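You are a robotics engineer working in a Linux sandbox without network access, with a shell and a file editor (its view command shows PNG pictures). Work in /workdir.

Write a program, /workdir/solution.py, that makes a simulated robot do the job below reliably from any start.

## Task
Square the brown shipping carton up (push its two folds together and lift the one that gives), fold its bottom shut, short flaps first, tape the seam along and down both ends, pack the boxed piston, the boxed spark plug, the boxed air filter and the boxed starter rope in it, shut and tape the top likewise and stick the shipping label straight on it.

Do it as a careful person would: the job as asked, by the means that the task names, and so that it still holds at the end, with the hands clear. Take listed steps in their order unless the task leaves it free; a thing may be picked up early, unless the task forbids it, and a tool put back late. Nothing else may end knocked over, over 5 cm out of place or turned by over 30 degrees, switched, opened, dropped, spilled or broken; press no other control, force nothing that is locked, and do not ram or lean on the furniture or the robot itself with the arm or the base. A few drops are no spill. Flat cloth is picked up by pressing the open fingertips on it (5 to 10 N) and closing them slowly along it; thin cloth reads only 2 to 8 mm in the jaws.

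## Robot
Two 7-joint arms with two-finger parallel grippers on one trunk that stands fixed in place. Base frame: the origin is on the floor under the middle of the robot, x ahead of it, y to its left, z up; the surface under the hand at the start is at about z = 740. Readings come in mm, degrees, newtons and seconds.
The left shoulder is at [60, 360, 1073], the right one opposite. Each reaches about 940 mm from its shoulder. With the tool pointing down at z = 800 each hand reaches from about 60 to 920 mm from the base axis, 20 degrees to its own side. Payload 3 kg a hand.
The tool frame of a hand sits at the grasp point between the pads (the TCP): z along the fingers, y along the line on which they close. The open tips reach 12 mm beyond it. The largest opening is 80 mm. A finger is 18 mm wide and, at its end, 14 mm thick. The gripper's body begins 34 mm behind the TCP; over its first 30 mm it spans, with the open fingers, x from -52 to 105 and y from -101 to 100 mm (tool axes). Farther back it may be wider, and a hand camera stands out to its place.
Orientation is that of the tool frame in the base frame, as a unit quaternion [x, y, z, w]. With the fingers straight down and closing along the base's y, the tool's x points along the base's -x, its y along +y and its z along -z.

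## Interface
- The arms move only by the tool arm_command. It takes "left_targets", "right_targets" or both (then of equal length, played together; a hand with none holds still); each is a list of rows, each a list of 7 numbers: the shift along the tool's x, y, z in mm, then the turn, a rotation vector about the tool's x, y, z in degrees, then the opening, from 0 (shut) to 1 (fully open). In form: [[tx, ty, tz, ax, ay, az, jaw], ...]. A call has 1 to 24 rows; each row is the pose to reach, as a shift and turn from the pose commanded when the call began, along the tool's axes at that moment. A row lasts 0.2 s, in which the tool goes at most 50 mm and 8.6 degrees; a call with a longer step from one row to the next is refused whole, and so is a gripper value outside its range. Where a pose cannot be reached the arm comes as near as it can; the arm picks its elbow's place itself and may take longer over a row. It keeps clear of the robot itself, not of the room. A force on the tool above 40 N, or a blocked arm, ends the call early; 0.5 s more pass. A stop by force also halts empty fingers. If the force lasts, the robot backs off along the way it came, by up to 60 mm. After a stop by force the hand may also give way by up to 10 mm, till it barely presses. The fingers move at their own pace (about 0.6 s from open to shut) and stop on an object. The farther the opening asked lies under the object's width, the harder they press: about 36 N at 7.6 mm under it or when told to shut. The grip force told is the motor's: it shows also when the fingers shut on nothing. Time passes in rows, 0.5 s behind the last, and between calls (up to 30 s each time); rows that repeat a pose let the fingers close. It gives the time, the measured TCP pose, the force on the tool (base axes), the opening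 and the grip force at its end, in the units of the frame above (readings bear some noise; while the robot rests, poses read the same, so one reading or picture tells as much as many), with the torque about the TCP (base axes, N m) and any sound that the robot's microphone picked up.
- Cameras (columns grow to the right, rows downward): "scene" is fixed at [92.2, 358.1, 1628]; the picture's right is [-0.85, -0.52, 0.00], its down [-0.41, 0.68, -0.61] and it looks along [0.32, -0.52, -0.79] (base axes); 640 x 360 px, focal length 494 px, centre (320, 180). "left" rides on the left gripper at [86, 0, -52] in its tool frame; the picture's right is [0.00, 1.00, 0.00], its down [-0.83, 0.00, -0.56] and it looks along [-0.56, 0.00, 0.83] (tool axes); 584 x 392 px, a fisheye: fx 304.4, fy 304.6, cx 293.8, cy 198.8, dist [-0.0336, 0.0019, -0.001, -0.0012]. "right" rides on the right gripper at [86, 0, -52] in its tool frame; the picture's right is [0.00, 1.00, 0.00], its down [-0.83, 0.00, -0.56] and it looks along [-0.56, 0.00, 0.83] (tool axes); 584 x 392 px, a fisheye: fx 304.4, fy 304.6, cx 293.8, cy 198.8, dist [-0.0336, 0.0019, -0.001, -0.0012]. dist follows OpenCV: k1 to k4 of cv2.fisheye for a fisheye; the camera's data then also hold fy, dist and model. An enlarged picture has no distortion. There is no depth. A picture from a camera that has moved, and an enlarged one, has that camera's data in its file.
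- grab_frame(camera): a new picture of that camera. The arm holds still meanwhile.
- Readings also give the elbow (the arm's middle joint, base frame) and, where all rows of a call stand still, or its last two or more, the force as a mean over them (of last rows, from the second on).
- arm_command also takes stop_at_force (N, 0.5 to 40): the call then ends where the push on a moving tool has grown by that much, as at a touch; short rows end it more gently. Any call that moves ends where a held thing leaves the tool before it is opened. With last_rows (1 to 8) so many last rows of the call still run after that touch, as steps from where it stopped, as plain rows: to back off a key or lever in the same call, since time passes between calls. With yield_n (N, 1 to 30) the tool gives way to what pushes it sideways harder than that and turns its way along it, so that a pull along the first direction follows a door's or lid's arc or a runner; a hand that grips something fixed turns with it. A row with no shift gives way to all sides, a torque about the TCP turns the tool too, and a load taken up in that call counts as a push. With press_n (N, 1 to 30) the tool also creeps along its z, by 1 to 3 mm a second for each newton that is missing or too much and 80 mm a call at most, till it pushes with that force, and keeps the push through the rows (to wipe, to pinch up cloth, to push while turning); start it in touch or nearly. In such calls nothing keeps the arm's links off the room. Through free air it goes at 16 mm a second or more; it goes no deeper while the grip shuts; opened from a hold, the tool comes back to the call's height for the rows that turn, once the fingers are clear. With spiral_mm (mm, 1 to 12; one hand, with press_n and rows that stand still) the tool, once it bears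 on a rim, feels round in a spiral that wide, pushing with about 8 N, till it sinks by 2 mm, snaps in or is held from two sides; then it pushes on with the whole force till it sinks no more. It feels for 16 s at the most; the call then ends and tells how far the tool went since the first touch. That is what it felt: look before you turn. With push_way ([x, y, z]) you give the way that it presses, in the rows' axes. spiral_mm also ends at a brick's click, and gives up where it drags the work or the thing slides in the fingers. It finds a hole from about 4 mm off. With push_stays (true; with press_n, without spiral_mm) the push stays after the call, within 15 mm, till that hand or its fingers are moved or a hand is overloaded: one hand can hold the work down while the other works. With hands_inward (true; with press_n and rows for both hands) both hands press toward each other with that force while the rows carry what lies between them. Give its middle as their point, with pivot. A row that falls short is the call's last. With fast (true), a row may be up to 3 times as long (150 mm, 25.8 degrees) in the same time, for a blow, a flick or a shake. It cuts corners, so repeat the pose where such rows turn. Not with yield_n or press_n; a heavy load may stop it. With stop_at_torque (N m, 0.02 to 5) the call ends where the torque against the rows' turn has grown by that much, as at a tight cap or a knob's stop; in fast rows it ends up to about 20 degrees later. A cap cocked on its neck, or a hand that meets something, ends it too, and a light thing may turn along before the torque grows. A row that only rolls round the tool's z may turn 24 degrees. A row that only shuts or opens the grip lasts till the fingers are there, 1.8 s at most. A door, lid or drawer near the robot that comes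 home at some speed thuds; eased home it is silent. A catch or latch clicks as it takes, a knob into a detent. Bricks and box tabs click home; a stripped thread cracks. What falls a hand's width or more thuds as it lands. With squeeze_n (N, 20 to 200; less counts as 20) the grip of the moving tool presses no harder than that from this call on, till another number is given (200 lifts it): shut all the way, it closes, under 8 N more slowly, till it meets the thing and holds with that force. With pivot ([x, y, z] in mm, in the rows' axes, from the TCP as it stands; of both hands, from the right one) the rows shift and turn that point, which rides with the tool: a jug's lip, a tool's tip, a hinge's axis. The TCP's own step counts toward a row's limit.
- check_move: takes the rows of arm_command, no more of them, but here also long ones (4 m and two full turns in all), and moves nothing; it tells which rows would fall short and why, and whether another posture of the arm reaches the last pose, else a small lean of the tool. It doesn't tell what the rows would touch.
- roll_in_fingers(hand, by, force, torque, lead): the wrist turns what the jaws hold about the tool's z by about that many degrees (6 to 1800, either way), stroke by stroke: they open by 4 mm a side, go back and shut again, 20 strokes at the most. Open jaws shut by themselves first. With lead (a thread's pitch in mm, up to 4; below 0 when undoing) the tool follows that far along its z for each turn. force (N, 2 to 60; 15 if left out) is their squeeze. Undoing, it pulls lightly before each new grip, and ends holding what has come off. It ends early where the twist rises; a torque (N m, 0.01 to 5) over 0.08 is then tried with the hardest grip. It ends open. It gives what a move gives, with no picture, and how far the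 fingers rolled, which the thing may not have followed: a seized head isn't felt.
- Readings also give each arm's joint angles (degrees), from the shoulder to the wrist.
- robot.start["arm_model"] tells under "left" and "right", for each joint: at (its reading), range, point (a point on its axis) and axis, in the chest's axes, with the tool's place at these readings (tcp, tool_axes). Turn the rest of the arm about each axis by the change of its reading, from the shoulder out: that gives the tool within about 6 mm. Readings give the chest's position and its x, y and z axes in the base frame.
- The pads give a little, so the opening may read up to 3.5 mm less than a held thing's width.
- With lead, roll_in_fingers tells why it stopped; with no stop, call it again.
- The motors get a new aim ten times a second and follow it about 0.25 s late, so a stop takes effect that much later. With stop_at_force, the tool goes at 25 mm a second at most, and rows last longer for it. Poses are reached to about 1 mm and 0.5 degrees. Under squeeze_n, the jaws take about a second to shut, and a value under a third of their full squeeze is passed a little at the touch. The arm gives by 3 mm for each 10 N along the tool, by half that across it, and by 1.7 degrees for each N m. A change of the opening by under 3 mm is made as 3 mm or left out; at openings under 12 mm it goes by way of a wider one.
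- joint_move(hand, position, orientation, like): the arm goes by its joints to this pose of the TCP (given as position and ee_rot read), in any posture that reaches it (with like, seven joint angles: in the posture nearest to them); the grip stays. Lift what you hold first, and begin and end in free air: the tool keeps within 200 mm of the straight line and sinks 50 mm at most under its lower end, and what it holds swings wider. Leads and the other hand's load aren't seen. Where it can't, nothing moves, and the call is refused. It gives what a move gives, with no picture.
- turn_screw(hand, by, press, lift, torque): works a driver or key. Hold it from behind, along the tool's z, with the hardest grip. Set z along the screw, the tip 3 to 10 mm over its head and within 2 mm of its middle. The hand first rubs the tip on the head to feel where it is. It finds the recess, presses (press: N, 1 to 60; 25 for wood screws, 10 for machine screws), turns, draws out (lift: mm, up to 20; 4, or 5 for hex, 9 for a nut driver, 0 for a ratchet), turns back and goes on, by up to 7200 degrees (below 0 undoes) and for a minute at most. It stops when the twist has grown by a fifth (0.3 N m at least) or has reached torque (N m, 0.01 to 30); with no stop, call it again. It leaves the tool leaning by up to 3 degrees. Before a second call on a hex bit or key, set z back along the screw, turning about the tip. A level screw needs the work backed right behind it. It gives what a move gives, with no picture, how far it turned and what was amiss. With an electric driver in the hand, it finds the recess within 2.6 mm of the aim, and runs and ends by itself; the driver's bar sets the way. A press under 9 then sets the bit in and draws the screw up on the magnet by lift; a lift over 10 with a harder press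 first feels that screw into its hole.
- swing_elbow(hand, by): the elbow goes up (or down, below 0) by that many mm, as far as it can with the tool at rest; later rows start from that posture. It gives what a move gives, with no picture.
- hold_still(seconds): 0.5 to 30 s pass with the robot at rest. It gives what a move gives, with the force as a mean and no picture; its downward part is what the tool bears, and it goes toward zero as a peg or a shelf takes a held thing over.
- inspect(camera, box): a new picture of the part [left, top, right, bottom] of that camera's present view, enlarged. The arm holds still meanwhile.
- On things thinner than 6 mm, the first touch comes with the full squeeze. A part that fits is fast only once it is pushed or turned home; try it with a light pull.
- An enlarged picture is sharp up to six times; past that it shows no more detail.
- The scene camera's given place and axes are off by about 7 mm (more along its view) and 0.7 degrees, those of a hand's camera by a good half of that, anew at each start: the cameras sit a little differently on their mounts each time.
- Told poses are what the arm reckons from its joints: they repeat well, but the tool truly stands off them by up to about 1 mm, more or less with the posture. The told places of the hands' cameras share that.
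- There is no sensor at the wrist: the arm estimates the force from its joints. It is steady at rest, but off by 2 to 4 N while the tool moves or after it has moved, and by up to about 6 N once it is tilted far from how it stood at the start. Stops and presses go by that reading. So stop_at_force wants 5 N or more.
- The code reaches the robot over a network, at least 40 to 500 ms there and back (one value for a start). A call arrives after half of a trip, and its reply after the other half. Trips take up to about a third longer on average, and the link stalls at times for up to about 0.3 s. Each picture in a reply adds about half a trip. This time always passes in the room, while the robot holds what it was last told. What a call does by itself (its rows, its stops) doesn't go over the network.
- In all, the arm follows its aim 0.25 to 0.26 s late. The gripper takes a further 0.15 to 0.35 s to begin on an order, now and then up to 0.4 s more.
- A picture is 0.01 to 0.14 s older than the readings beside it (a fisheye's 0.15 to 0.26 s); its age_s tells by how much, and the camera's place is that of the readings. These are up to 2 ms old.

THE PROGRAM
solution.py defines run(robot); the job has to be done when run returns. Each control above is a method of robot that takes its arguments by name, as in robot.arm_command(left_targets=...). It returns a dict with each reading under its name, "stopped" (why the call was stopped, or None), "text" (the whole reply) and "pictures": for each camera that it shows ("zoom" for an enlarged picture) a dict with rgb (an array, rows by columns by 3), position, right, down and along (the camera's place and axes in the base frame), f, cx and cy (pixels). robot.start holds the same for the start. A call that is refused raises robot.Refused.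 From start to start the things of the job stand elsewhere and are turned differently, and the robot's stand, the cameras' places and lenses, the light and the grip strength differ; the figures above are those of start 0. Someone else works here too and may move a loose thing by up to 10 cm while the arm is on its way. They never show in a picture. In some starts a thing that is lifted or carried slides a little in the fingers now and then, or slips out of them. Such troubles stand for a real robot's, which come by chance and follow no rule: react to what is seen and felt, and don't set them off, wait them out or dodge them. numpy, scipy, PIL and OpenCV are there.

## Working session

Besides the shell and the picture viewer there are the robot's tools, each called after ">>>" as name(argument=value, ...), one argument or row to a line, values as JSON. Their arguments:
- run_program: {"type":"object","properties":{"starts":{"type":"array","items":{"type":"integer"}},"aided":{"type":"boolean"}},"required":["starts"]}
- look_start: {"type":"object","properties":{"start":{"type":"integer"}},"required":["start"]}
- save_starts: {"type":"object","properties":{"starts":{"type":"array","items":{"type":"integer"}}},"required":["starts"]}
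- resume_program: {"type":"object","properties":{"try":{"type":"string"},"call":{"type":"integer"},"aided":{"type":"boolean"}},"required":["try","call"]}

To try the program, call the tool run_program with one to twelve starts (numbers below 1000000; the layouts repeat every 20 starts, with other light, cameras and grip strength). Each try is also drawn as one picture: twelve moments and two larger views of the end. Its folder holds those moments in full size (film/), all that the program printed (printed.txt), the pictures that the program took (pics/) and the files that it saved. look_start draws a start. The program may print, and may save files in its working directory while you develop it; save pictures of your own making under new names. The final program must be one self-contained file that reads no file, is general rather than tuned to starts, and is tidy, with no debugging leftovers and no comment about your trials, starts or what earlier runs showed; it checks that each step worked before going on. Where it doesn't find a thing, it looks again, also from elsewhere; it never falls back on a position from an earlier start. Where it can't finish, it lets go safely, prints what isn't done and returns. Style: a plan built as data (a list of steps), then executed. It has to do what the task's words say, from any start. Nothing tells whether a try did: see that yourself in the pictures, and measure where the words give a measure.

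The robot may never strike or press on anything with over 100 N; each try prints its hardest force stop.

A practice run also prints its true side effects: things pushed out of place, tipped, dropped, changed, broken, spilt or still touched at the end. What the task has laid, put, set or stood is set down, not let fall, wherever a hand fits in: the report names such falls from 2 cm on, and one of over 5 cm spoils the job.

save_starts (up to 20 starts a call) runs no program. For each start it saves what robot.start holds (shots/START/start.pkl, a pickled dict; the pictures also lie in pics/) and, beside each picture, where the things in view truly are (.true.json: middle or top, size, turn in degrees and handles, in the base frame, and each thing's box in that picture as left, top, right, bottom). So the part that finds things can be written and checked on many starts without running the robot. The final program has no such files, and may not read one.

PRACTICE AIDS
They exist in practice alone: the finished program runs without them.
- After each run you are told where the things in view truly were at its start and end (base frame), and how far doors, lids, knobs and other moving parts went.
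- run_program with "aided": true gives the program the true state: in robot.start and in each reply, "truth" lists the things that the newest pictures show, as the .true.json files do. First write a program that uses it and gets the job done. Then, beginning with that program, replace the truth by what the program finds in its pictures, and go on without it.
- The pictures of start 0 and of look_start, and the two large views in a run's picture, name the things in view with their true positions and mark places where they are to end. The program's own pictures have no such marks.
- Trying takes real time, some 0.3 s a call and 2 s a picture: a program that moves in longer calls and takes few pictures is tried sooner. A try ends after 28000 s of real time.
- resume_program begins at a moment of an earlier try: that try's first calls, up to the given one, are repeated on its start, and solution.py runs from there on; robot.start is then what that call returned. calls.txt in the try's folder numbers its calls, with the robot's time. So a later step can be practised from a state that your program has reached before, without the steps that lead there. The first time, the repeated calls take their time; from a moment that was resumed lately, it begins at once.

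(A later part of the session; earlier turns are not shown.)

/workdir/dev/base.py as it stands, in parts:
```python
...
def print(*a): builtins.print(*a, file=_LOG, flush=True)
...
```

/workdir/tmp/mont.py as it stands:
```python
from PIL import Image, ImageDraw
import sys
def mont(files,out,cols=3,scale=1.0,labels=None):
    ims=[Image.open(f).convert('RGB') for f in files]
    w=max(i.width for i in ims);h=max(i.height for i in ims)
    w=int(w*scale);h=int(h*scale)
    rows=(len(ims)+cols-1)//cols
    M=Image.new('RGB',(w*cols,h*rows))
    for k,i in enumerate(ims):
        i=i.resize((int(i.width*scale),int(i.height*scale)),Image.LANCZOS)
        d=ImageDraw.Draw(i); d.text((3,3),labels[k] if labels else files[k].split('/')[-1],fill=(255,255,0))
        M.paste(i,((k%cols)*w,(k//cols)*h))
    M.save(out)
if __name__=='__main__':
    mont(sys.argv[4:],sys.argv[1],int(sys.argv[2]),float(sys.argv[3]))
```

```bash
cd /workdir && cat src/skills.py
```

```text
# ---------------------------------------------------------------- the job

LENGTH, WIDTH, WALL, FLAP, BOARD = 240.0, 170.0, 102.0, 85.0, 3.5     # between the hinges
ON_FLAPS, UPRIGHT = TABLE + FLAP + WALL / 2, TABLE + BOARD + WALL / 2   # heights of the walls' middle
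HIGH = 1130.0                                                           # clears all that is on the table
SQUARE_YAW = 266.0
SHOULDER = {'left': vec(60, 360, 1073), 'right': vec(60, -360, 1073)}
GRIP_TILT, ROLLER = 22.0, vec(177, -32, 0)
GUN_PARTS = [(vec(-52, 0, 0), vec(130, 22, 28)), (vec(103, 19, 0), vec(174, 126, 52))]
PARKED = {'left': Pose(vec(430, 300, HIGH), tool_axes(-Z, -X), 80), 'right': Pose(vec(430, -520, HIGH), tool_axes(-Z, -X), 80)}


class Carton(namedtuple('Carton', 'c yaw')):
    """The erected carton: middle of its walls and the heading of its length, toward the right hand."""

    @property
    def along(self):
        return heading(self.yaw)

    @property
    def across(self):
        return heading(self.yaw + 90)

    @property
    def top(self):
        return self.c + (WALL / 2 + BOARD) * Z

    def short_hinge(self, outward):
        return self.c + outward * LENGTH / 2 + (WALL / 2 - 4) * Z

    def long_hinge(self, outward):
        return self.c + outward * WIDTH / 2 + WALL / 2 * Z


def way_up(side, pose):
    """Out of a wall's way: up, then on up to where the arm is at ease while the hand rights itself."""
    lean = level(-pose.R[:, 2], 0)
    righted = Rotation.align_vectors([-Z], [pose.R[:, 2]])[0].as_matrix() @ pose.R
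    reach = level(pose.p + 90 * lean - SHOULDER[side], 0)
    at_ease = SHOULDER[side] + unit(reach) * np.clip(np.linalg.norm(reach), 380, 570)
    return [pose.by(60 * Z + 25 * lean), Pose(level(at_ease, HIGH), righted, pose.jaw)]


class Job:
    def __init__(self, robot):
        self.hands = Hands(robot)
        self.eyes = Eyes(robot, self.hands)
        self.edge = self.things = self.berth = self.carton = self.gun_rest = None

    # ------------------------------------------------------------ small moves

    def lift(self, *sides, speed=35):
        paths = {side: [self.hands.aim[side].at(max(HIGH, self.hands.aim[side].p[2]))] for side in sides}
        self.hands.move(speed=speed, loose=True, **paths)

    def park(self, side):
        if max(self.hands.aim[side].gap(PARKED[side])) > 5:
            self.hands.ready(side, [PARKED[side]])

    def approach(self, pairs):
        """Brings both hands to just above the first of these pairs of poses, ready to follow them."""
        self.park('left')
        left, right = ([*way_up(side, path[0])[::-1], *path, *way_up(side, path[-1])] for side, path in zip(SIDES, zip(*pairs)))
        self.hands.ready('left', left, self.hands.ready('right', right))
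        self.hands.both((left[1], right[1]), speed=35)

    def withdraw(self, *sides):
        self.hands.move(speed=30, loose=True, **{side: way_up(side, self.hands.aim[side]) for side in sides})

    def see_carton(self, z, state):
        self.park('left')
        self.carton = self.eyes.carton(Carton(level(self.carton.c, z), self.carton.yaw), state)
        return self.carton

    # ------------------------------------------------------------ erecting

    def survey(self):
        self.edge, self.things = self.eyes.survey()
        room = (self.edge - 230) / 2
        self.berth = Carton(vec(448 + room, -200, 0), 249 - .16 * room)

    def room_for_squaring(self, flat):
        """The nearest place for the flat carton where the hands fit beside both folds."""
        gun = self.things['gun']
        points = np.vstack([thing.outline() for name, thing in self.things.items() if name != 'gun']
                           + [gun.part(*part).outline() for part in GUN_PARTS])
        hand_spaces = [(vec(-225, 0, 50), vec(40, 70, 100)), (vec(220, 0, 50), vec(30, 70, 100)), (vec(210, 0, 90), vec(20, 200, 100)),
                       (vec(-225, 0, 90), vec(40, 210, 100)), (vec(-270, 0, 90), vec(140, 40, 100))]
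        farthest = max(flat.outline()[:, 0].max(), self.edge + 385)

        def between(goal, k):
            return Thing(flat.c + k * (goal.c - flat.c), flat.yaw + k * (goal.yaw - flat.yaw), flat.size)

        def merit(goal):
            room = min(goal.part(*space).clearance(points) for space in hand_spaces)
            way = [between(goal, k) for k in (.25, .5, .75, 1)]
            rubbing = max(min(8, flat.clearance(points)) - min(step.clearance(points) for step in way),
                          max(step.outline()[:, 0].max() for step in way) - farthest, self.edge + 90 - goal.c[0], 0)
            moved = np.linalg.norm(goal.c - flat.c) + 2 * abs(goal.yaw - flat.yaw)
            cramped = max(0, abs(goal.yaw - SQUARE_YAW) - (goal.c[0] - 320) / 20) + max(0, abs(goal.c[0] - 530) - 90) / 4
            return min(room, 12) - 3 * rubbing - .04 * moved - 4 * (moved > 0) - 2 * cramped

        return max((Thing(flat.c + vec(x, y, 0), yaw, flat.size) for x in range(-90, 76, 15) for y in range(-75, 76, 15)
                    for yaw in (flat.yaw, *(SQUARE_YAW + np.arange(-12, 13, 6)))), key=merit)

    def make_room(self):
        """Slides the flat carton under the fingertips to where it can be squared."""
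        hands = self.hands
        self.park('left')
        flat = self.eyes.flat_carton()
        goal = self.room_for_squaring(flat)
        log('   slide', flat.c, flat.yaw, goal.c - flat.c, goal.yaw)
        if np.allclose(goal.c, flat.c) and goal.yaw == flat.yaw:
            return

        def pair(k, height):
            c, u = flat.c + k * (goal.c - flat.c), heading(flat.yaw + k * (goal.yaw - flat.yaw))
            return [Pose(level(c + l * u, TABLE + height + TIP), tool_axes(-Z, np.sign(l) * u), 36) for l in (-95, 135)]

        self.approach([pair(k, 10) for k in (0, .5, 1)])
        hands.both(pair(0, 40), speed=20)
        hands.both(pair(0, 16), speed=8)
        hands.both(pair(0, 5), speed=2)
        note(self, 'pressed')
        hands.both(*[pair(k, 5) for k in np.linspace(.2, 1, 5)], speed=6, spin=2)
        note(self, 'slid')
        hands.both(pair(1, 20), speed=5)
        self.withdraw(*SIDES)

    def square_up(self):
        """Squeezes the folds together, lifts the one that gives and bends the tube past square, so that it stays."""
        hands = self.hands
        self.park('left')
        flat = self.eyes.flat_carton()
        u = heading(flat.yaw)
        fold = level(flat.c - (LENGTH + WIDTH) / 2 * u, TABLE + BOARD)

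        def pair(angle, slide, left_tilt, squeeze, right_tilt, press=0):
            low = fold + slide * u
            inset = squeeze / 2 - BOARD * sin(angle)
            left = on_wall(low + inset * u + (2 * TIP_X * sin(left_tilt) - .5) * Z, -u, Z, left_tilt, 36)
            edge = low + (LENGTH - inset + WIDTH * cos(angle)) * u + (WIDTH * sin(angle) + BOARD - press) * Z
            right = on_wall(edge, u, Z, -right_tilt, 36)
            return left, right.by(8.4 * right.R[:, 2])

        wide = pair(2, 0, 3, -20, 12)
        rising = [pair(*stage) for stage in [
            (2, 0, 3, 22, 12), (7, 0, 3, 22, 12), (12, 0, 3, 18, 12), (20, 8, 3, 12, 14), (30, 20, 3, 10, 18), (45, 48, 3, 8, 24),
            (60, 85, 14, 6, 30), (75, 120, 28, 4, 38), (84, 135, 34, 2, 44, 3), (90, 135, 34, 0, 46, 6)]]
        over = [pair(angle, 135, 0, 0, 46, 6)[1] for angle in (100, 110, 120, 128, 138)]
        self.approach([wide] + rising)
        hands.both([pose.by(30 * Z) for pose in wide], speed=15)
        hands.both(wide, speed=6)
        hands.both(rising[0], speed=3)
        note(self, 'squeezed')
        hands.both(rising[1], speed=2)
        hands.both(*rising[2:], speed=5, spin=2)
        note(self, 'risen')
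        hands.shift('left', -20 * u + 20 * Z, speed=5)
        hands.go('left', hands.aim['left'].by(-50 * u + 80 * Z), way_up('left', hands.aim['left'].by(-150 * u))[1], speed=30)
        hands.go('right', *over[:-1], speed=6)
        hands.go('right', over[-1], touch=10)
        note(self, 'over')
        hands.go('right', *[pair(angle, 135, 0, 0, 46)[1] for angle in (125, 112, 100)], speed=8)
        hands.shift('right', 25 * u + 35 * Z, speed=6)
        hands.shift('right', 40 * u + 30 * Z, speed=15)
        self.withdraw('right')
        self.carton = Carton(level(flat.c + 45 * u, TABLE + WIDTH / 2 + BOARD), flat.yaw)

    def transport(self, stages, spot, lead=0, jaw=14):
        """Clasps the carton by its end walls, carries it through the stages (middle, yaw, roll, hands' tilt) and lets go.

        The fingers lie at `spot` (away from the robot, up) from the walls' middle, and the hands are rolled by `lead`.
        """
        def clasp(c, yaw, roll, tilt, squeeze=12):
            along = heading(yaw)
            middle = c + turn(along, -roll) @ (spot[0] * heading(yaw + 90) + spot[1] * Z)
            return [on_wall(middle + side * (LENGTH / 2 + BOARD - squeeze / 2) * along, side * along,
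                            turn(along, -roll - lead) @ Z, tilt, jaw) for side in (-1, 1)]

        hands = self.hands
        pairs = [clasp(*stage) for stage in stages]
        wide, free = clasp(*stages[0], -36), clasp(*stages[-1], -36)
        self.approach([wide, *pairs, free])
        hands.both(wide, speed=15)
        hands.both(pairs[0], speed=4)
        note(self, 'clasped')
        hands.both(*pairs[1:-1], speed=14, spin=5)
        hands.both(pairs[-1], speed=4)
        note(self, 'set down')
        hands.both(free, speed=6)
        self.withdraw(*SIDES)

    def stand_up(self):
        """Stands the tube on its top flaps at the work place."""
        tube = self.see_carton(self.carton.c[2], 'lying')
        goal = level(self.berth.c, ON_FLAPS)
        self.transport([(tube.c, tube.yaw, 0, 45), (tube.c + 70 * Z, tube.yaw, 0, 45), (goal + 55 * Z, self.berth.yaw, 25, 55),
                        (goal + 55 * Z, self.berth.yaw, 60, 70), (goal + 35 * Z, self.berth.yaw, 90, 82), (goal + 10 * Z, self.berth.yaw, 90, 82),
                        (goal - Z, self.berth.yaw, 90, 82)], (-28, 35), 10)
        self.carton = Carton(goal, self.berth.yaw)

    def turn_upright(self):
        """Rolls the carton over, onto its taped bottom."""
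        carton, goal = self.see_carton(ON_FLAPS, 'shut'), level(self.berth.c, UPRIGHT)
        high = level(self.berth.c, ON_FLAPS + 55)
        self.transport([(carton.c, carton.yaw, 0, 47), (carton.c + 40 * Z, carton.yaw, 0, 47)]
                       + [(high, self.berth.yaw, roll, 55 + roll / 3) for roll in range(0, 181, 30)]
                       + [(goal + 10 * Z, self.berth.yaw, 180, 118), (goal - Z, self.berth.yaw, 180, 118)], (0, -22), jaw=36)
        self.carton = Carton(goal, self.berth.yaw)

    # ------------------------------------------------------------ flaps

    def tip_flap(self, hinge, inward, R, final):
        """Sets the shut fingertips on a standing flap's edge and leads it inward along its arc."""
        def on_edge(angle, lift=0):
            edge = hinge + FLAP * (Z * cos(angle) + inward * sin(angle)) + BOARD * (Z * sin(angle) - inward * cos(angle) / 2)
            return Pose(edge - 7 * inward * sin(angle) ** 8 + (TIP + lift) * Z, R, 0)

        hands = self.hands
        hands.ready('right', [on_edge(0).at(max(HIGH, on_edge(0, 40).p[2])), on_edge(0), on_edge(final)])
        hands.go('right', on_edge(0, 25), speed=35)
        hands.go('right', on_edge(0, 5), speed=8)
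        if not hands.go('right', on_edge(0, -7), touch=5):
            raise Trouble('the fingers missed the edge of a flap')
        note(self, 'edge')
        hands.go('right', *[on_edge(angle, lift) for angle, lift in ((5, -2), (10, -2), (20, -1), (30, 0))], speed=5)
        hands.go('right', *[on_edge(angle) for angle in np.linspace(40, final, 5)], speed=8)
        note(self, 'tipped')
        hands.go('right', *[on_edge(angle, 5) for angle in (70, 55, 40)], on_edge(40, 45), speed=18)

    def crease_flap(self, hinge, inward, R):
        """Leads a half folded short flap into the carton and pinches it against its wall, so that it springs back to level."""
        def leading(angle, reach=48, off=0):
            face = hinge + reach * (Z * cos(angle) + inward * sin(angle)) + (BOARD + off) * (Z * sin(angle) - inward * cos(angle))
            return Pose(face - inward * (28 + TIP_Y * np.clip((95 - angle) / 10, 0, 1)) + TIP * Z, R, 56)

        def pinch(jaw):
            return Pose(hinge + inward * (jaw / 2 - BOARD) + (TIP - 41) * Z, R, jaw)

        hands = self.hands
        first = leading(35, off=8)
        hands.go('right', first.at(hands.aim['right'].p[2]), first, speed=20)
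        hands.go('right', *[leading(angle) for angle in (45, 60, 75, 85, 95, 110, 125)], leading(138, 50), speed=7, loose=True)
        note(self, 'led')
        hands.go('right', pinch(40), pinch(40), pinch(30), pinch(30), pinch(23), pinch(23), pinch(23), speed=6, loose=True)
        note(self, 'pinched')
        hands.go('right', *[pinch(56).by(-4 * inward)] * 3, pinch(56).by(-4 * inward + 45 * Z), speed=12, loose=True)
        hands.shift('right', 110 * Z, speed=30)

    def fold_short_flaps(self, z):
        for end, state in ((1, 'open'), (-1, 'one short')):
            carton = self.see_carton(z, state)
            outward, R = end * carton.along, tool_axes(-Z, -carton.across)
            hinge = carton.short_hinge(outward) + 27 * carton.across
            self.tip_flap(hinge, -outward, R, 80)
            self.crease_flap(hinge, -outward, R)
            self.lift('right')

    def fold_long_flaps(self, z):
        carton = self.see_carton(z, 'shorts')
        for side in (-1, 1):
            outward = side * carton.across
            self.tip_flap(carton.long_hinge(outward), -outward, tool_axes(-Z, -carton.across), 91)
        self.lift('right')

    # ------------------------------------------------------------ taping

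    @staticmethod
    def gun_grip(axes):
        """The hand's orientation on the handle; axes: toward the roller, toward the roll's side, across."""
        return axes @ tool_axes(vec(sin(GRIP_TILT), 0, -cos(GRIP_TILT)), X)

    def take_gun(self):
        hands = self.hands
        gun = self.eyes.gun()
        pose = Pose(gun.c, self.gun_grip(gun.axes), 46)
        hands.ready('right', [pose.at(HIGH), pose])
        hands.go('right', pose.by(40 * Z), speed=35)
        hands.go('right', pose, speed=8)
        hands.set_jaw('right', 0, 6)
        note(self, 'gun')
        self.gun_rest = pose.opened(0)
        hands.shift('right', 60 * Z, speed=10)
        hands.go('right', hands.aim['right'].at(HIGH + 80), speed=25)

    def put_gun_back(self):
        hands, rest = self.hands, self.gun_rest
        hands.ready('right', [rest.at(HIGH + 80), rest])
        hands.go('right', rest.by(30 * Z), speed=25)
        hands.go('right', rest.by(-3 * Z), touch=6)
        note(self, 'gun down')
        hands.set_jaw('right', 46)
        hands.shift('right', 40 * Z, speed=12)
        self.lift('right')

    def roller(self, l, height, lean=0):
        """The right hand's pose for the roller's axis at l along the seam and a height over it; lean tips the handle ahead."""
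        t = self.carton.along
        nose, trail = -(Z * cos(lean) + t * sin(lean)), Z * sin(lean) - t * cos(lean)
        axes = np.column_stack([nose, trail, np.cross(nose, trail)])
        return Pose(self.carton.top + l * t + height * Z - axes @ ROLLER, self.gun_grip(axes), 0)

    @staticmethod
    def pressing(point, back, jaw):
        """The edges of both fingertips on a level face, the hand leaning toward `back`."""
        R = tool_axes(-Z * cos(25) - back * sin(25), back)
        return Pose(point - R @ vec(TIP_X, 0, TIP), R, jaw)

    def straddle(self, angle, lift=0):
        """One finger of the left hand on each long flap, near its edge, where the flaps stand at this angle."""
        carton, reach = self.carton, 74
        apart = WIDTH / 2 - reach * sin(angle - 6) + BOARD * cos(angle)
        height = reach * cos(angle) + BOARD * (sin(angle) - 1) + lift
        point = carton.top + 75 * carton.along - 3 * cos(angle) * carton.across + height * Z
        return self.pressing(point, heading(carton.yaw - 148), min(80, 2 * apart / cos(32)))

    def beside_seam(self, lift):
        carton = self.carton
        return self.pressing(carton.top + 15 * carton.along - 64 * carton.across + lift * Z, -carton.across, 30)

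    def hold_shut(self):
        hands, roller, side = self.hands, self.roller, -self.carton.across
        route = [roller(-135, 135).by(160 * side), roller(-175, 50).by(110 * side), roller(-160, -60), roller(-135, 12), roller(-80, 12), roller(0, 12, 15),
                 roller(135, 12, 55), roller(135, -80, 55), roller(160, -80, 25), roller(200, 60, 25)]
        postures = hands.ready('right', route)
        note(self, 'jm')
        hands.go('right', *route[1:3], speed=20)
        above = self.straddle(35, 25)
        hands.ready('left', [above.by(200 * side + 60 * Z), above, *[self.straddle(90)] * 2, *[self.beside_seam(0)] * 2], postures[[2, 2, 2, 4, 4, 5]])
        hands.go('left', above, speed=30)
        for angles in ((35, 42, 48, 54), (60, 66, 72), (78, 84, 90)):
            hands.go('left', *[self.straddle(angle) for angle in angles], speed=4)
            note(self, angles)
        hands.go('left', self.straddle(90, -7), speed=2)
        note(self, 'held', 'z0')
        shot(self, 'left', 'held')
        if hands.pose('left').p[2] > self.straddle(90).p[2] + 4:
            raise Trouble('the long flaps do not lie flat')

    def tape(self):
        hands, roller = self.hands, self.roller
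        hands.go('right', roller(-145, -60), speed=10)
        hands.go('right', roller(-128, -60), speed=2)
        note(self, 'on wall')
        hands.go('right', roller(-128, -3), roller(-129, 5), roller(-127, 10), roller(-120, 10), roller(-100, 9), roller(-80, 8), speed=5)
        note(self, 'on top')
        hands.go('left', self.straddle(90, 25), self.beside_seam(25), self.beside_seam(6), speed=15, spin=6)
        hands.go('left', self.beside_seam(-8), speed=2)
        note(self, 'aside')
        hands.go('right', roller(0, 8, 15), roller(112, 8, 55), speed=8, spin=2.5)
        note(self, 'end', 'z1')
        hands.go('right', roller(122, 9, 55), roller(130, 6, 55), roller(133, 0, 55), roller(132, -10, 55), speed=3)
        note(self, 'corner')
        hands.go('right', roller(132, -80, 55), speed=6)
        note(self, 'down', 'z2')
        for lean in (45, 38, 30, 20):
            hands.go('right', roller(120 + max(12, 26 * cos(lean) - 11 * sin(lean)), -80, lean), speed=3, spin=2)
            note(self, lean)
        note(self, 'cut', 'z3')
        hands.go('right', roller(170, -75, 20), speed=4)
        note(self, 'off', 'z4')
```

View /workdir/tmp/a.png

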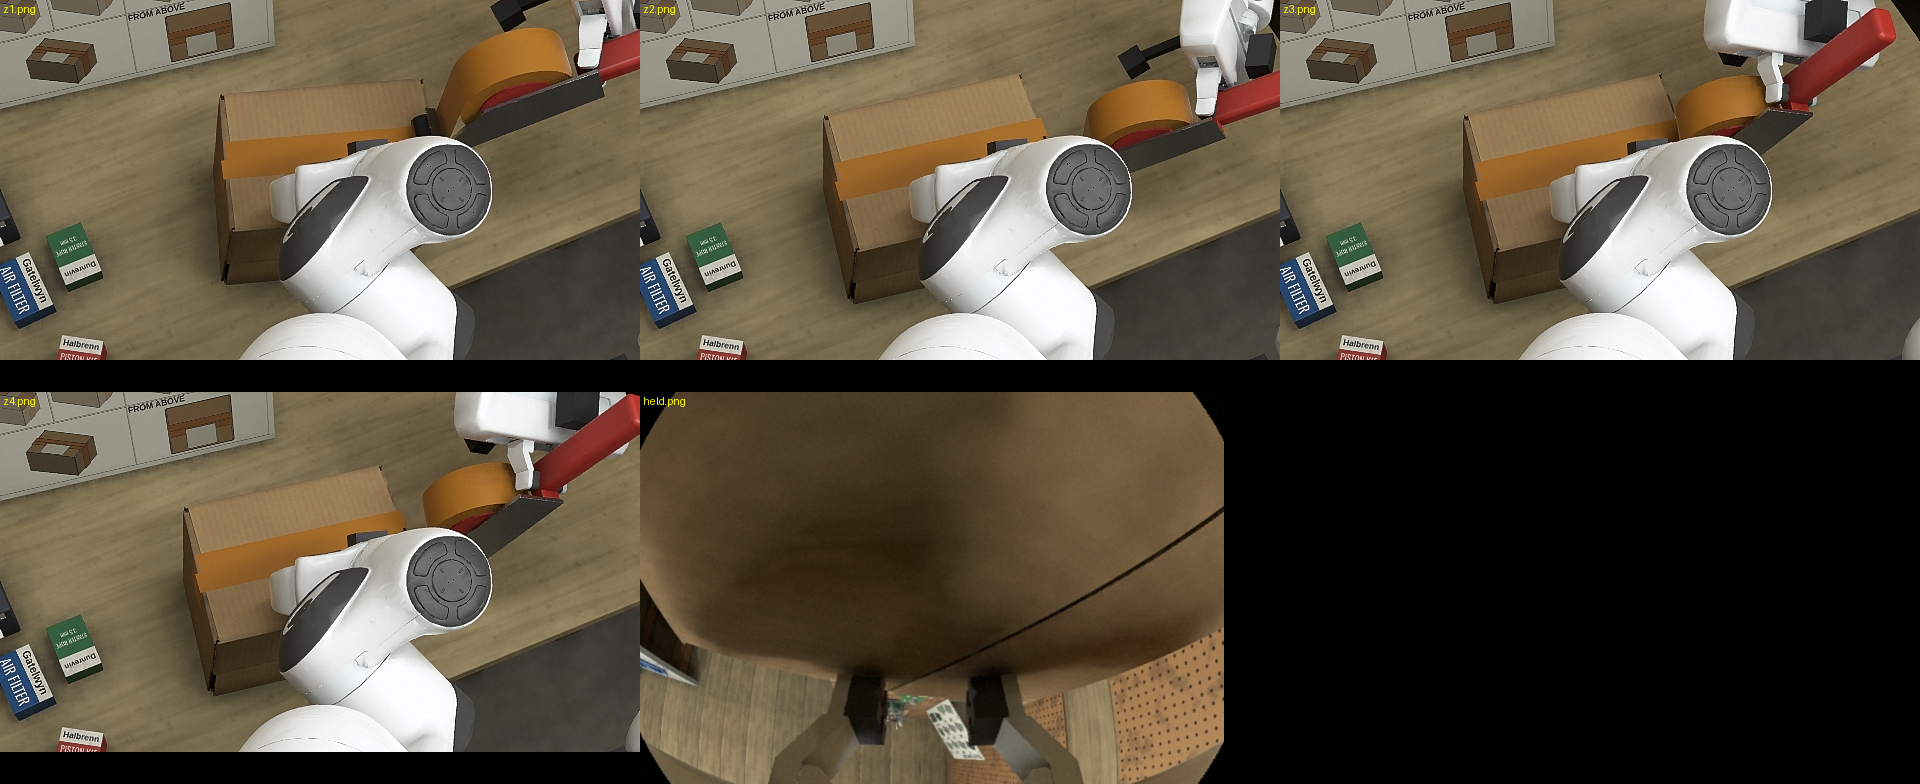

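```bash
cd /workdir && cat src/dbg.py && cat src/eyes_truth.py && cat tmp/r.py && cat tmp/plan.py && cat runs/036_start3/log.txt | tail -40
```

```text
import pickle, builtins, traceback
from PIL import Image
np.set_printoptions(precision=1, suppress=True, linewidth=200)
_LOG = open('log.txt', 'w')
def log(*a): builtins.print(*a, file=_LOG, flush=True)
def truth(rep):
    t = rep.get('truth')
    if isinstance(t, dict): t = t['things']
    return {x['name']: x for x in t or []}
def angles(T):
    c = T.get('brown shipping carton')
    return (f"{c['centre']} {c['yaw']:.0f} {c['tilt']} " if c else '') + ' '.join(sorted(''.join(w[0] for w in n.split()[3:]).rstrip('f') + f"={t['now']:.0f}" for n, t in T.items() if 'now' in t and n.split()[3:] not in (['back', 'wall'],) and (abs(t['now']) > 3.5)))
class Spy:
    def __init__(s, robot):
        s._r = robot; s.start = dict(robot.start); s.Refused = robot.Refused; s.n = 0
        if 'arm_model' not in s.start: s.start['arm_model'] = MODEL['arm_model']; s.start['chest position'] = MODEL['chest position']
    def __getattr__(s, k):
        f = getattr(s._r, k)
        def call(**kw):
            r = f(**kw); s.n += 1
            if k == 'joint_move': log('   jm', kw['hand'], vec(*r[kw['hand'] + '_joint angles']).round())
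            for l in r['text'].split('\n'):
                if l and (('heard' in l) or 'leant' in l or 'out of reach' in l): log('   >', l[:150])
            if r.get('stopped') and 'as much as' not in r['stopped']: log('   STOP', r['stopped'][:110])
            return r
        return call
NOTE = True
def note(job, tag, name=None, at=None):
    h = job.hands; r = h.reply; s = f"[{r['time']:.0f}] {tag}"
    for side in SIDES:
        if h.aim[side].p[2] < HIGH - 5 or h.aim[side].jaw == 0: s += f" | {side[0]} d{h.pose(side).p - h.aim[side].p} F{h.force(side)} w{r[side + '_gripper_width']}"
    if NOTE:
        rep = h.robot.grab_frame(camera='scene'); s += ' | ' + angles(truth(rep))
        if name:
            pic = rep['pictures']['scene']; d = (job.carton.c if at is None else at) - pic['position']; k = pic['f'] / (d @ pic['along'])
            u, v, w = pic['cx'] + k * (d @ pic['right']), pic['cy'] + k * (d @ pic['down']), 220 * k
            z = h.robot.inspect(camera='scene', box=[int(max(0, u - w)), int(max(0, v - w)), int(min(640, u + w)), int(min(360, v + w))])
            Image.fromarray(z['pictures']['zoom']['rgb']).save(name + '.png')
    log(s)
def start_job(robot):
    job = Job(Spy(robot))
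    for side in SIDES:
        if job.hands.reply[side + '_finger_force'] > 15: job.hands.aim[side] = job.hands.aim[side].opened(0)
    return job
def play(job, steps):
    for name, *args in steps:
        log('==', name, *args, f'(call +{job.hands.robot.n})')
        try: getattr(job, name)(*args)
        except Exception:
            log(traceback.format_exc()[-700:]); break

def sync(job, z, edge=330):
    job.edge = edge; room = (edge - 230) / 2; job.berth = Carton(vec(448 + room, -200, 0), 249 - .16 * room)
    job.hands.reply = job.hands.robot.hold_still(seconds=1)
    job.carton = job.eyes.carton(Carton(level(job.berth.c, z), job.berth.yaw), 'sync', False)
def shot(job, side, name):
    rep = job.hands.robot.grab_frame(camera=side); Image.fromarray(rep['pictures'][side]['rgb']).save(name + '.png')
    T = truth(rep); T.update(truth(job.hands.robot.grab_frame(camera='scene')))
    pickle.dump((rep['pictures'][side], T, job.hands.pose(side)._asdict()), open(f'w_{name}.pkl', 'wb'))
CAMERA_AT = vec(86, 0, -52)
CAMERA_AXES = np.column_stack([Y, vec(-.827, 0, -.562), vec(-.562, 0, .827)])
def looking(eye, target, down):
    z = unit(target - eye); y = unit(down - z * (down @ z))
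    R = np.column_stack([np.cross(y, z), y, z]) @ CAMERA_AXES.T
    return Pose(eye - R @ CAMERA_AT, R, 80)
class Eyes:
    def __init__(self, robot, hands):
        self.robot, self.hands, self.n = robot, hands, 0
    def shot(self, side, pose, tag):
        self.hands.ready(side, [pose])
        rep = self.robot.grab_frame(camera=side); T = truth(rep); self.n += 1
        pickle.dump((rep['pictures'][side], T, self.hands.pose(side)._asdict()), open(f'v{self.n:02d}_{tag}.pkl', 'wb'))
        return T
    def thing(self, t):
        if t['name'] == 'red tape gun': return Thing(vec(*t['centre']) + turn(Z, t['yaw']) @ vec(-37.1, -16.9, 0), t['yaw'], vec(0, 0, 0))
        return Thing(vec(*t['centre']), t['yaw'], vec(*t['size']))
    def survey(self):
        T = self.shot('right', looking(vec(430, -450, 1260), vec(560, -450, 740), X), 'survey')
        T.update(self.shot('left', looking(vec(450, 200, 1260), vec(580, 200, 740), X), 'survey'))
        return T['red tape gun']['centre'][0] - 214, {k.split()[-1]: self.thing(t) for k, t in T.items() if 'carton' not in k and 'leaflet' not in k}
    def flat_carton(self):
        T = self.shot('right', looking(vec(430, -200, 1260), vec(560, -200, 740), X), 'flat'); w = T['brown shipping carton back wall']
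        yaw = yaw_of(vec(-w['axis'][1], w['axis'][0])) % 360; c = level(vec(*w['centre']) - 85 * heading(yaw), TABLE + 5)
        log('   flat', c, round(yaw, 1))
        return Thing(c, yaw, vec(410, 272, 10))
    def carton(self, guess, state, move=True):
        T = self.shot('right', looking(vec(min(guess.c[0] - 50, 480), guess.c[1], 1300), guess.c + 100 * Z, X), state.replace(' ', '_')) if move else {}
        T.update(truth(self.robot.grab_frame(camera='scene')))
        g = lambda n, k='centre': vec(*T['brown shipping carton' + n][k]) if 'brown shipping carton' + n in T else None
        pairs = [(g(' left wall'), g(' right wall')), (g(''), g(' back wall'))]
        if state != 'lying': pairs += [(g(f' {a} {e} flap', 'pivot'), g(f' {b} {e} flap', 'pivot')) for a, b in (('left', 'right'), ('front', 'back')) for e in ('top', 'bottom')]
        cs = [(a + b) / 2 for a, b in pairs if a is not None and b is not None]
        c = np.mean(cs, 0) if cs else vec(*T['brown shipping carton inside']['top'])
        t = T.get('brown shipping carton') or T.get('brown shipping carton inside')
        yaw = t['yaw'] if t else next(yaw_of(v['axis']) for k, v in T.items() if 'flap' in k)
        log('   saw', state, 'off', (c - guess.c)[:2], round(wrap(yaw - guess.yaw, 90), 1), angles(T))
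        return Carton(level(c, guess.c[2]), guess.yaw + wrap(yaw - guess.yaw, 90))
    def gun(self):
        return self.thing(self.shot('right', looking(vec(470, -490, 1200), vec(550, -490, 740), X), 'gun')['red tape gun'])
def resync(job): job.carton = job.eyes.carton(job.carton, 'sync', False)
Job.resync = resync
def run(robot):
    job = start_job(robot); sync(job, ON_FLAPS)
    play(job, [('hold_shut',), ('resync',), ('tape',)])
def drop(self): self.hands.go('right', self.hands.aim['right'].by(200*Z)); self.withdraw('left'); self.put_gun_back()
Job.drop=drop
STEPS=[('survey',), ('make_room',), ('square_up',), ('stand_up',), ('fold_short_flaps', ON_FLAPS), ('fold_long_flaps', ON_FLAPS), ('tape', ON_FLAPS), ('drop',), ('turn_upright',),('fold_short_flaps', UPRIGHT), ('fold_long_flaps', UPRIGHT), ('tape', UPRIGHT), ('drop',)]
   saw sync off [-6.5  5. ] 10.0 [410.0, -166.0, 876.0] -109 90 bb=43 fb=37 rb=88 rw=89
== hold_shut (call +2)
   jm right [ -36.   37.   85.   95.   28.  104. -103.]
[254] jm | r d[0. 0. 0.] F[ 1.3  0.6 -0.2] w21.8 | [410.0, -166.0, 876.0] -109 90 bb=43 fb=37 lb=87 lw=89 rb=88
[267] (35, 42, 48, 54) | l d[-0.5  0.1  0.6] F[-0.3 -0.5  2.6] w76.2 | r d[-0.9  0.1 -1.3] F[ 2.3 -1.6 -1.7] w21.8 | [410.0, -167.0, 876.0] -109 90 bb=52 fb=49 lb=88 lw=89 rb=88 rw=89
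[269] (60, 66, 72) | l d[-0.5 -0.3  3.8] F[-2.1 -1.   3.6] w43.3 | r d[-1.   0.1 -1.2] F[ 2.3 -1.5 -1.7] w21.8 | [412.0, -165.0, 876.0] -108 90 bb=69 fb=66 lb=89 lw=88 rb=89 rw=88
[271] (78, 84, 90) | l d[-0.3 -0.6  5.2] F[-0.8 -2.1  7.5] w26.6 | r d[-1.   0.1 -1.2] F[ 2.3 -1.5 -1.7] w21.8 | [411.0, -164.0, 876.0] -107 90 bb=85 fb=84 lb=90 lw=88 rb=90 rw=88
[273] held | l d[-0.4 -0.7  4.9] F[-0.9 -2.2  7.3] w26.6 | r d[-1.   0.2 -1.2] F[ 2.3 -1.6 -1.7] w21.8 | [411.0, -164.0, 876.0] -107 90 bb=90 fb=90 lb=90 lw=88 rb=90 rw=88
== resync (call +18)
   saw sync off [1.5 2. ] 2.0 [411.0, -164.0, 876.0] -107 90 bb=90 fb=90 lb=90 lw=88 rw=88
== tape (call +19)
[278] on wall | l d[-0.6 -1.1  4.7] F[-0.6 -3.7  6.7] w26.6 | r d[-0.3  2.2 -0.7] F[ 4.5  7.  -2.6] w21.8 | [411.0, -165.0, 876.0] -107 90 bb=90 fb=90 lb=90 lw=88 rw=88
   > heard: rip, rip, rip, rip
   > heard: rip
[285] on top | l d[-0.9 -1.1  4.4] F[-0.6 -3.6  6.5] w26.6 | r d[-0.5  1.1  3.3] F[ 2.   4.8 12.1] w21.8 | [410.0, -165.0, 876.0] -107 90 bb=90 fb=90 lb=90 lw=88 rw=88
[290] aside | l d[0.4 0.2 5.7] F[ 0.2 -0.3 11.7] w30.0 | r d[-0.4  1.   3.1] F[ 2.5  3.2 11.4] w21.8 | [411.0, -165.0, 876.0] -107 90 bb=90 fb=90 lb=90 lw=88 rw=88
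   > heard: rip, rip
   > heard: rip, rip
[301] end | l d[0.2 0.1 5.7] F[-0.7  0.5 12.6] w30.0 | r d[-1.3  0.5 -1. ] F[ 3.3  3.4 -0.1] w22.6 | [410.0, -165.0, 876.0] -107 90 bb=90 fb=90 lb=90 lw=88 rw=88
   > heard: rip
[305] corner | l d[0.8 0.6 5.7] F[ 1.3 -0.1 11.4] w30.0 | r d[-2.  -3.   1.3] F[-1.6 -9.4 10.4] w21.8 | [411.0, -164.0, 876.0] -107 90 bb=90 fb=90 lb=90 lw=88 rb=90 rw=88
[308] down | l d[1.6 2.4 5.8] F[ 1.2  6.7 11.7] w30.3 | r d[-0.9 -5.4  5.1] F[  1. -18.  22.] w28.1 | [412.0, -143.0, 876.0] -99 90 bb=90 fb=90 lb=90 lw=88 rb=90 rw=88
[312] 45 | l d[0.6 0.1 5.7] F[-1.8  1.6  9.4] w30.3 | r d[-1.8  0.3 -0.9] F[ 1.1  0.9 -3.6] w23.3 | [412.0, -143.0, 876.0] -99 90 bb=90 fb=90 lb=90 lw=88 rb=90 rw=88
[314] 38 | l d[0.5 0.1 5.7] F[-1.1  0.3  8.5] w30.3 | r d[-1.5 -0.  -0.8] F[ 1.1 -0.8 -3.2] w22.9 | [412.0, -143.0, 876.0] -99 90 bb=90 fb=90 lb=90 lw=88 rb=90 rw=88
[316] 30 | l d[0.5 0.  5.7] F[-2.2  0.9  9.6] w30.3 | r d[-0.4  0.3 -1. ] F[ 1.1 -0.1 -3.5] w22.6 | [412.0, -143.0, 876.0] -99 90 bb=90 fb=90 lb=90 lw=88 rb=90 rw=88
[319] 20 | l d[0.4 0.  5.7] F[-2.5  1.8 10.4] w30.3 | r d[-1.5 -0.  -0.6] F[-0.2  0.1 -3.4] w22.2 | [412.0, -143.0, 876.0] -99 90 bb=90 fb=90 lb=90 lw=88 rb=90 rw=88
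[319] cut | l d[0.4 0.  5.7] F[-2.5  1.8 10.4] w30.3 | r d[-1.5 -0.  -0.6] F[-0.2  0.1 -3.4] w22.2 | [412.0, -143.0, 876.0] -99 90 bb=90 fb=90 lb=90 lw=88 rb=90 rw=88
[322] off | l d[ 0.4 -0.1  5.7] F[-1.4  1.1  9.4] w30.3 | r d[-1.6 -0.3 -0.9] F[ 1.3  2.5 -2.6] w22.2 | [412.0, -143.0, 876.0] -99 90 bb=90 fb=90 lb=90 lw=88 rb=90 rw=88
```

```bash
cd /workdir && ls runs/031_start3 runs/02[5-7]* | head -120; python3 -c "
from PIL import Image
ims=[Image.open(f'runs/036_start3/z{i}.png').crop((330,40,570,200)).resize((720,480),Image.LANCZOS) for i in (1,2,3,4)]
W=Image.new('RGB',(1440,960))
for i,m in enumerate(ims): W.paste(m,((i%2)*720,(i//2)*480))
W.save('tmp/a.png')"
```

```text
runs/025_start33:
calls.txt
film
film.png
g0.pkl
g0.png
g1.pkl
g1.png
log.txt
pics
printed.txt
solution.py

runs/026_start33:
calls.txt
film
film.png
g0.pkl
g0.png
g1.pkl
g1.png
g2.pkl
g2.png
g3.pkl
g3.png
g4.pkl
g4.png
g5.pkl
g5.png
g6.pkl
g6.png
g7.pkl
g7.png
log.txt
pics
printed.txt
solution.py
z1.pkl
z1.png

runs/027_start33:
calls.txt
film
film.png
log.txt
pics
printed.txt
solution.py
z1.pkl
z1.png
z2.pkl
z2.png
z3.pkl
z3.png
z4.pkl
z4.png
z5.pkl
z5.png

runs/031_start3:
calls.txt
film
film.png
log.txt
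pics
printed.txt
solution.py
v01_survey.pkl
v02_survey.pkl
v03_flat.pkl
v04_flat.pkl
v05_lying.pkl
v06_open.pkl
v07_one_short.pkl
v08_shorts.pkl
v09_longs.pkl
v10_gun.pkl
```

View /workdir/tmp/a.png

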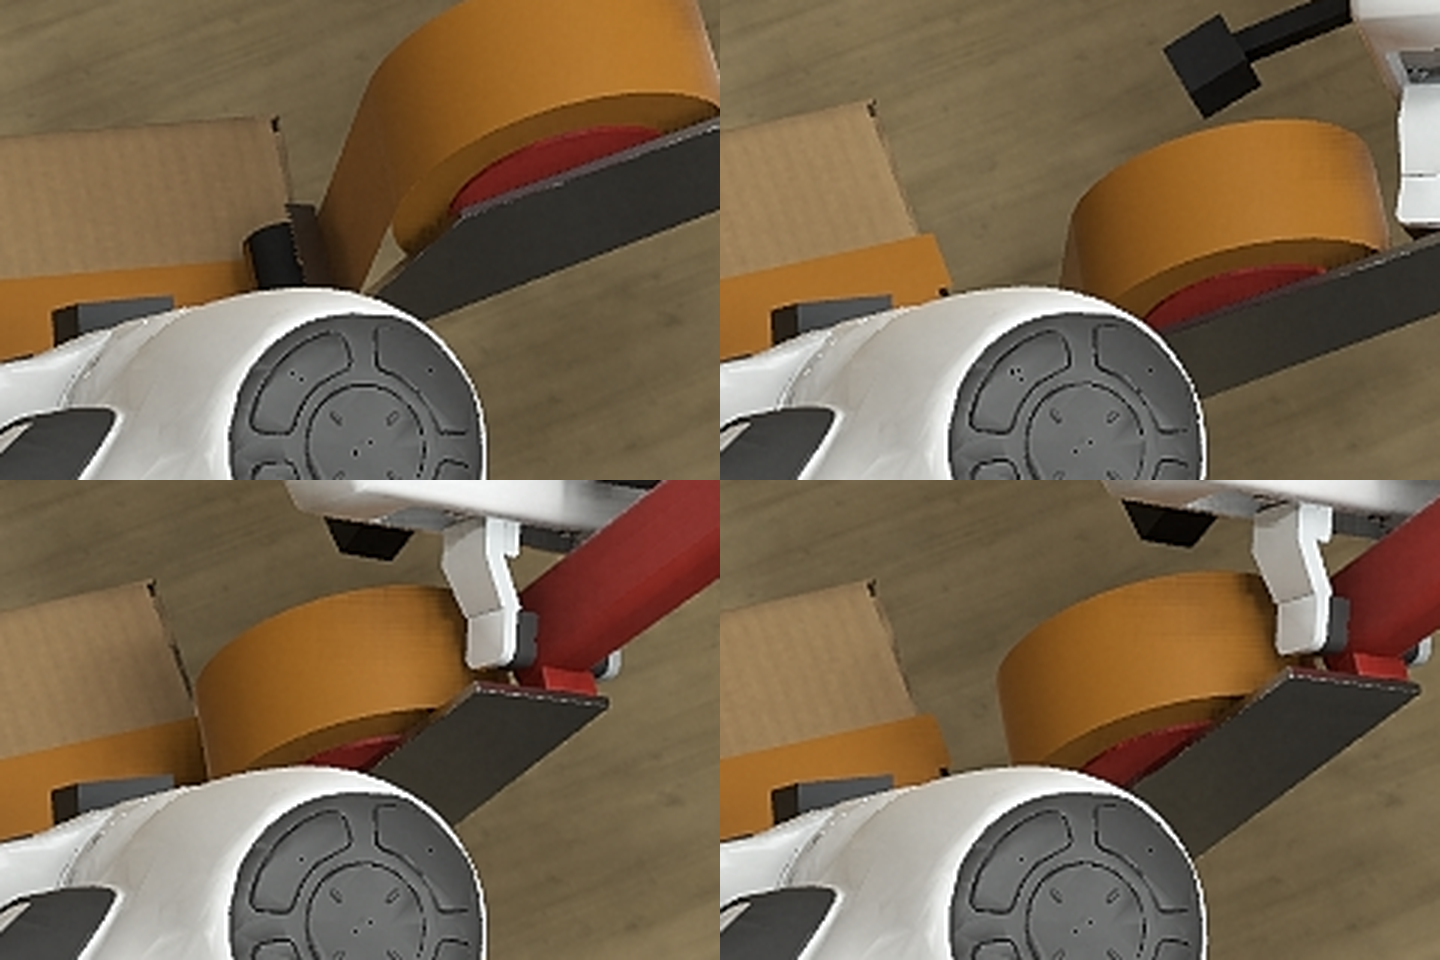

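```bash
cd /workdir && ls runs/036_start3/film; python3 -c "
from PIL import Image
import glob
for f in sorted(glob.glob('runs/036_start3/film/*')): print(f, Image.open(f).size)
print(Image.open('runs/036_start3/film.png').size)"; ls dev tmp
```

```text
00_243s.png
01_254s.png
02_269s.png
03_273s.png
04_274s.png
05_285s.png
06_291s.png
07_305s.png
08_312s.png
09_316s.png
10_320s.png
11_323s.png
runs/036_start3/film/00_243s.png (640, 400)
runs/036_start3/film/01_254s.png (640, 400)
runs/036_start3/film/02_269s.png (640, 400)
runs/036_start3/film/03_273s.png (640, 400)
runs/036_start3/film/04_274s.png (640, 400)
runs/036_start3/film/05_285s.png (640, 400)
runs/036_start3/film/06_291s.png (640, 400)
runs/036_start3/film/07_305s.png (640, 400)
runs/036_start3/film/08_312s.png (640, 400)
runs/036_start3/film/09_316s.png (640, 400)
runs/036_start3/film/10_320s.png (640, 400)
runs/036_start3/film/11_323s.png (640, 400)
(1280, 1000)
dev:
base.py
coll.py
e1.py
e10.py
e11.py
e12.py
e13.py
e14.py
e15.py
e16.py
e17.py
e2.py
e3.py
e4.py
e5.py
e6.py
e7.py
e8.py
e9.py
extra.json
geo.py
kin.py
lg
lib2.py
mall
mk.sh
mock.py
mockeyes.py
model.py
mv
pik.py
plan.py
sq.py
t1.py
t2.py
t3.py
t4.py
t5.py
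t6.py

tmp:
a.png
b.png
lay.py
log.txt
m1
m2
mont.py
plan.py
r.py
s1.py
s2.py
scenes.png
sk_dbg.py
t.py
```

View /workdir/runs/036_start3/film.png

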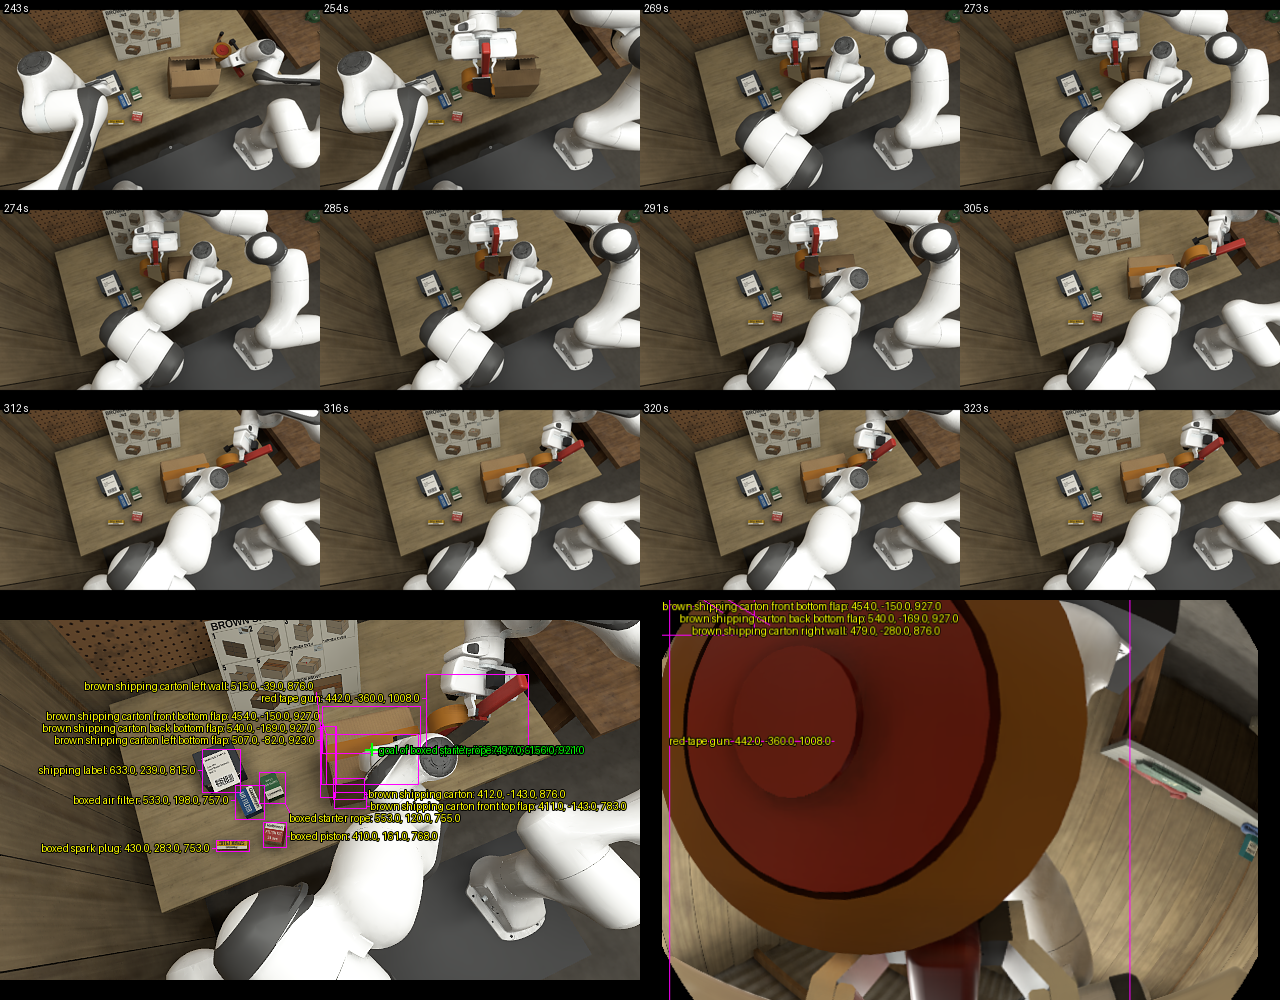

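```bash
cd /workdir && cat dev/mv; python3 tmp/mont.py tmp/a.png 3 1 runs/025_start33/g0.png runs/025_start33/g1.png runs/026_start33/g0.png runs/026_start33/g2.png runs/026_start33/g4.png runs/026_start33/g6.png
```

```text
#!/bin/bash
cd /workdir; d=$(ls -d runs/* | tail -1); c=$1; s=$2; shift; shift; f=""; for x in "$@"; do f="$f $d/$x.png"; done; python3 tmp/mont.py tmp/a.png $c $s $f
```

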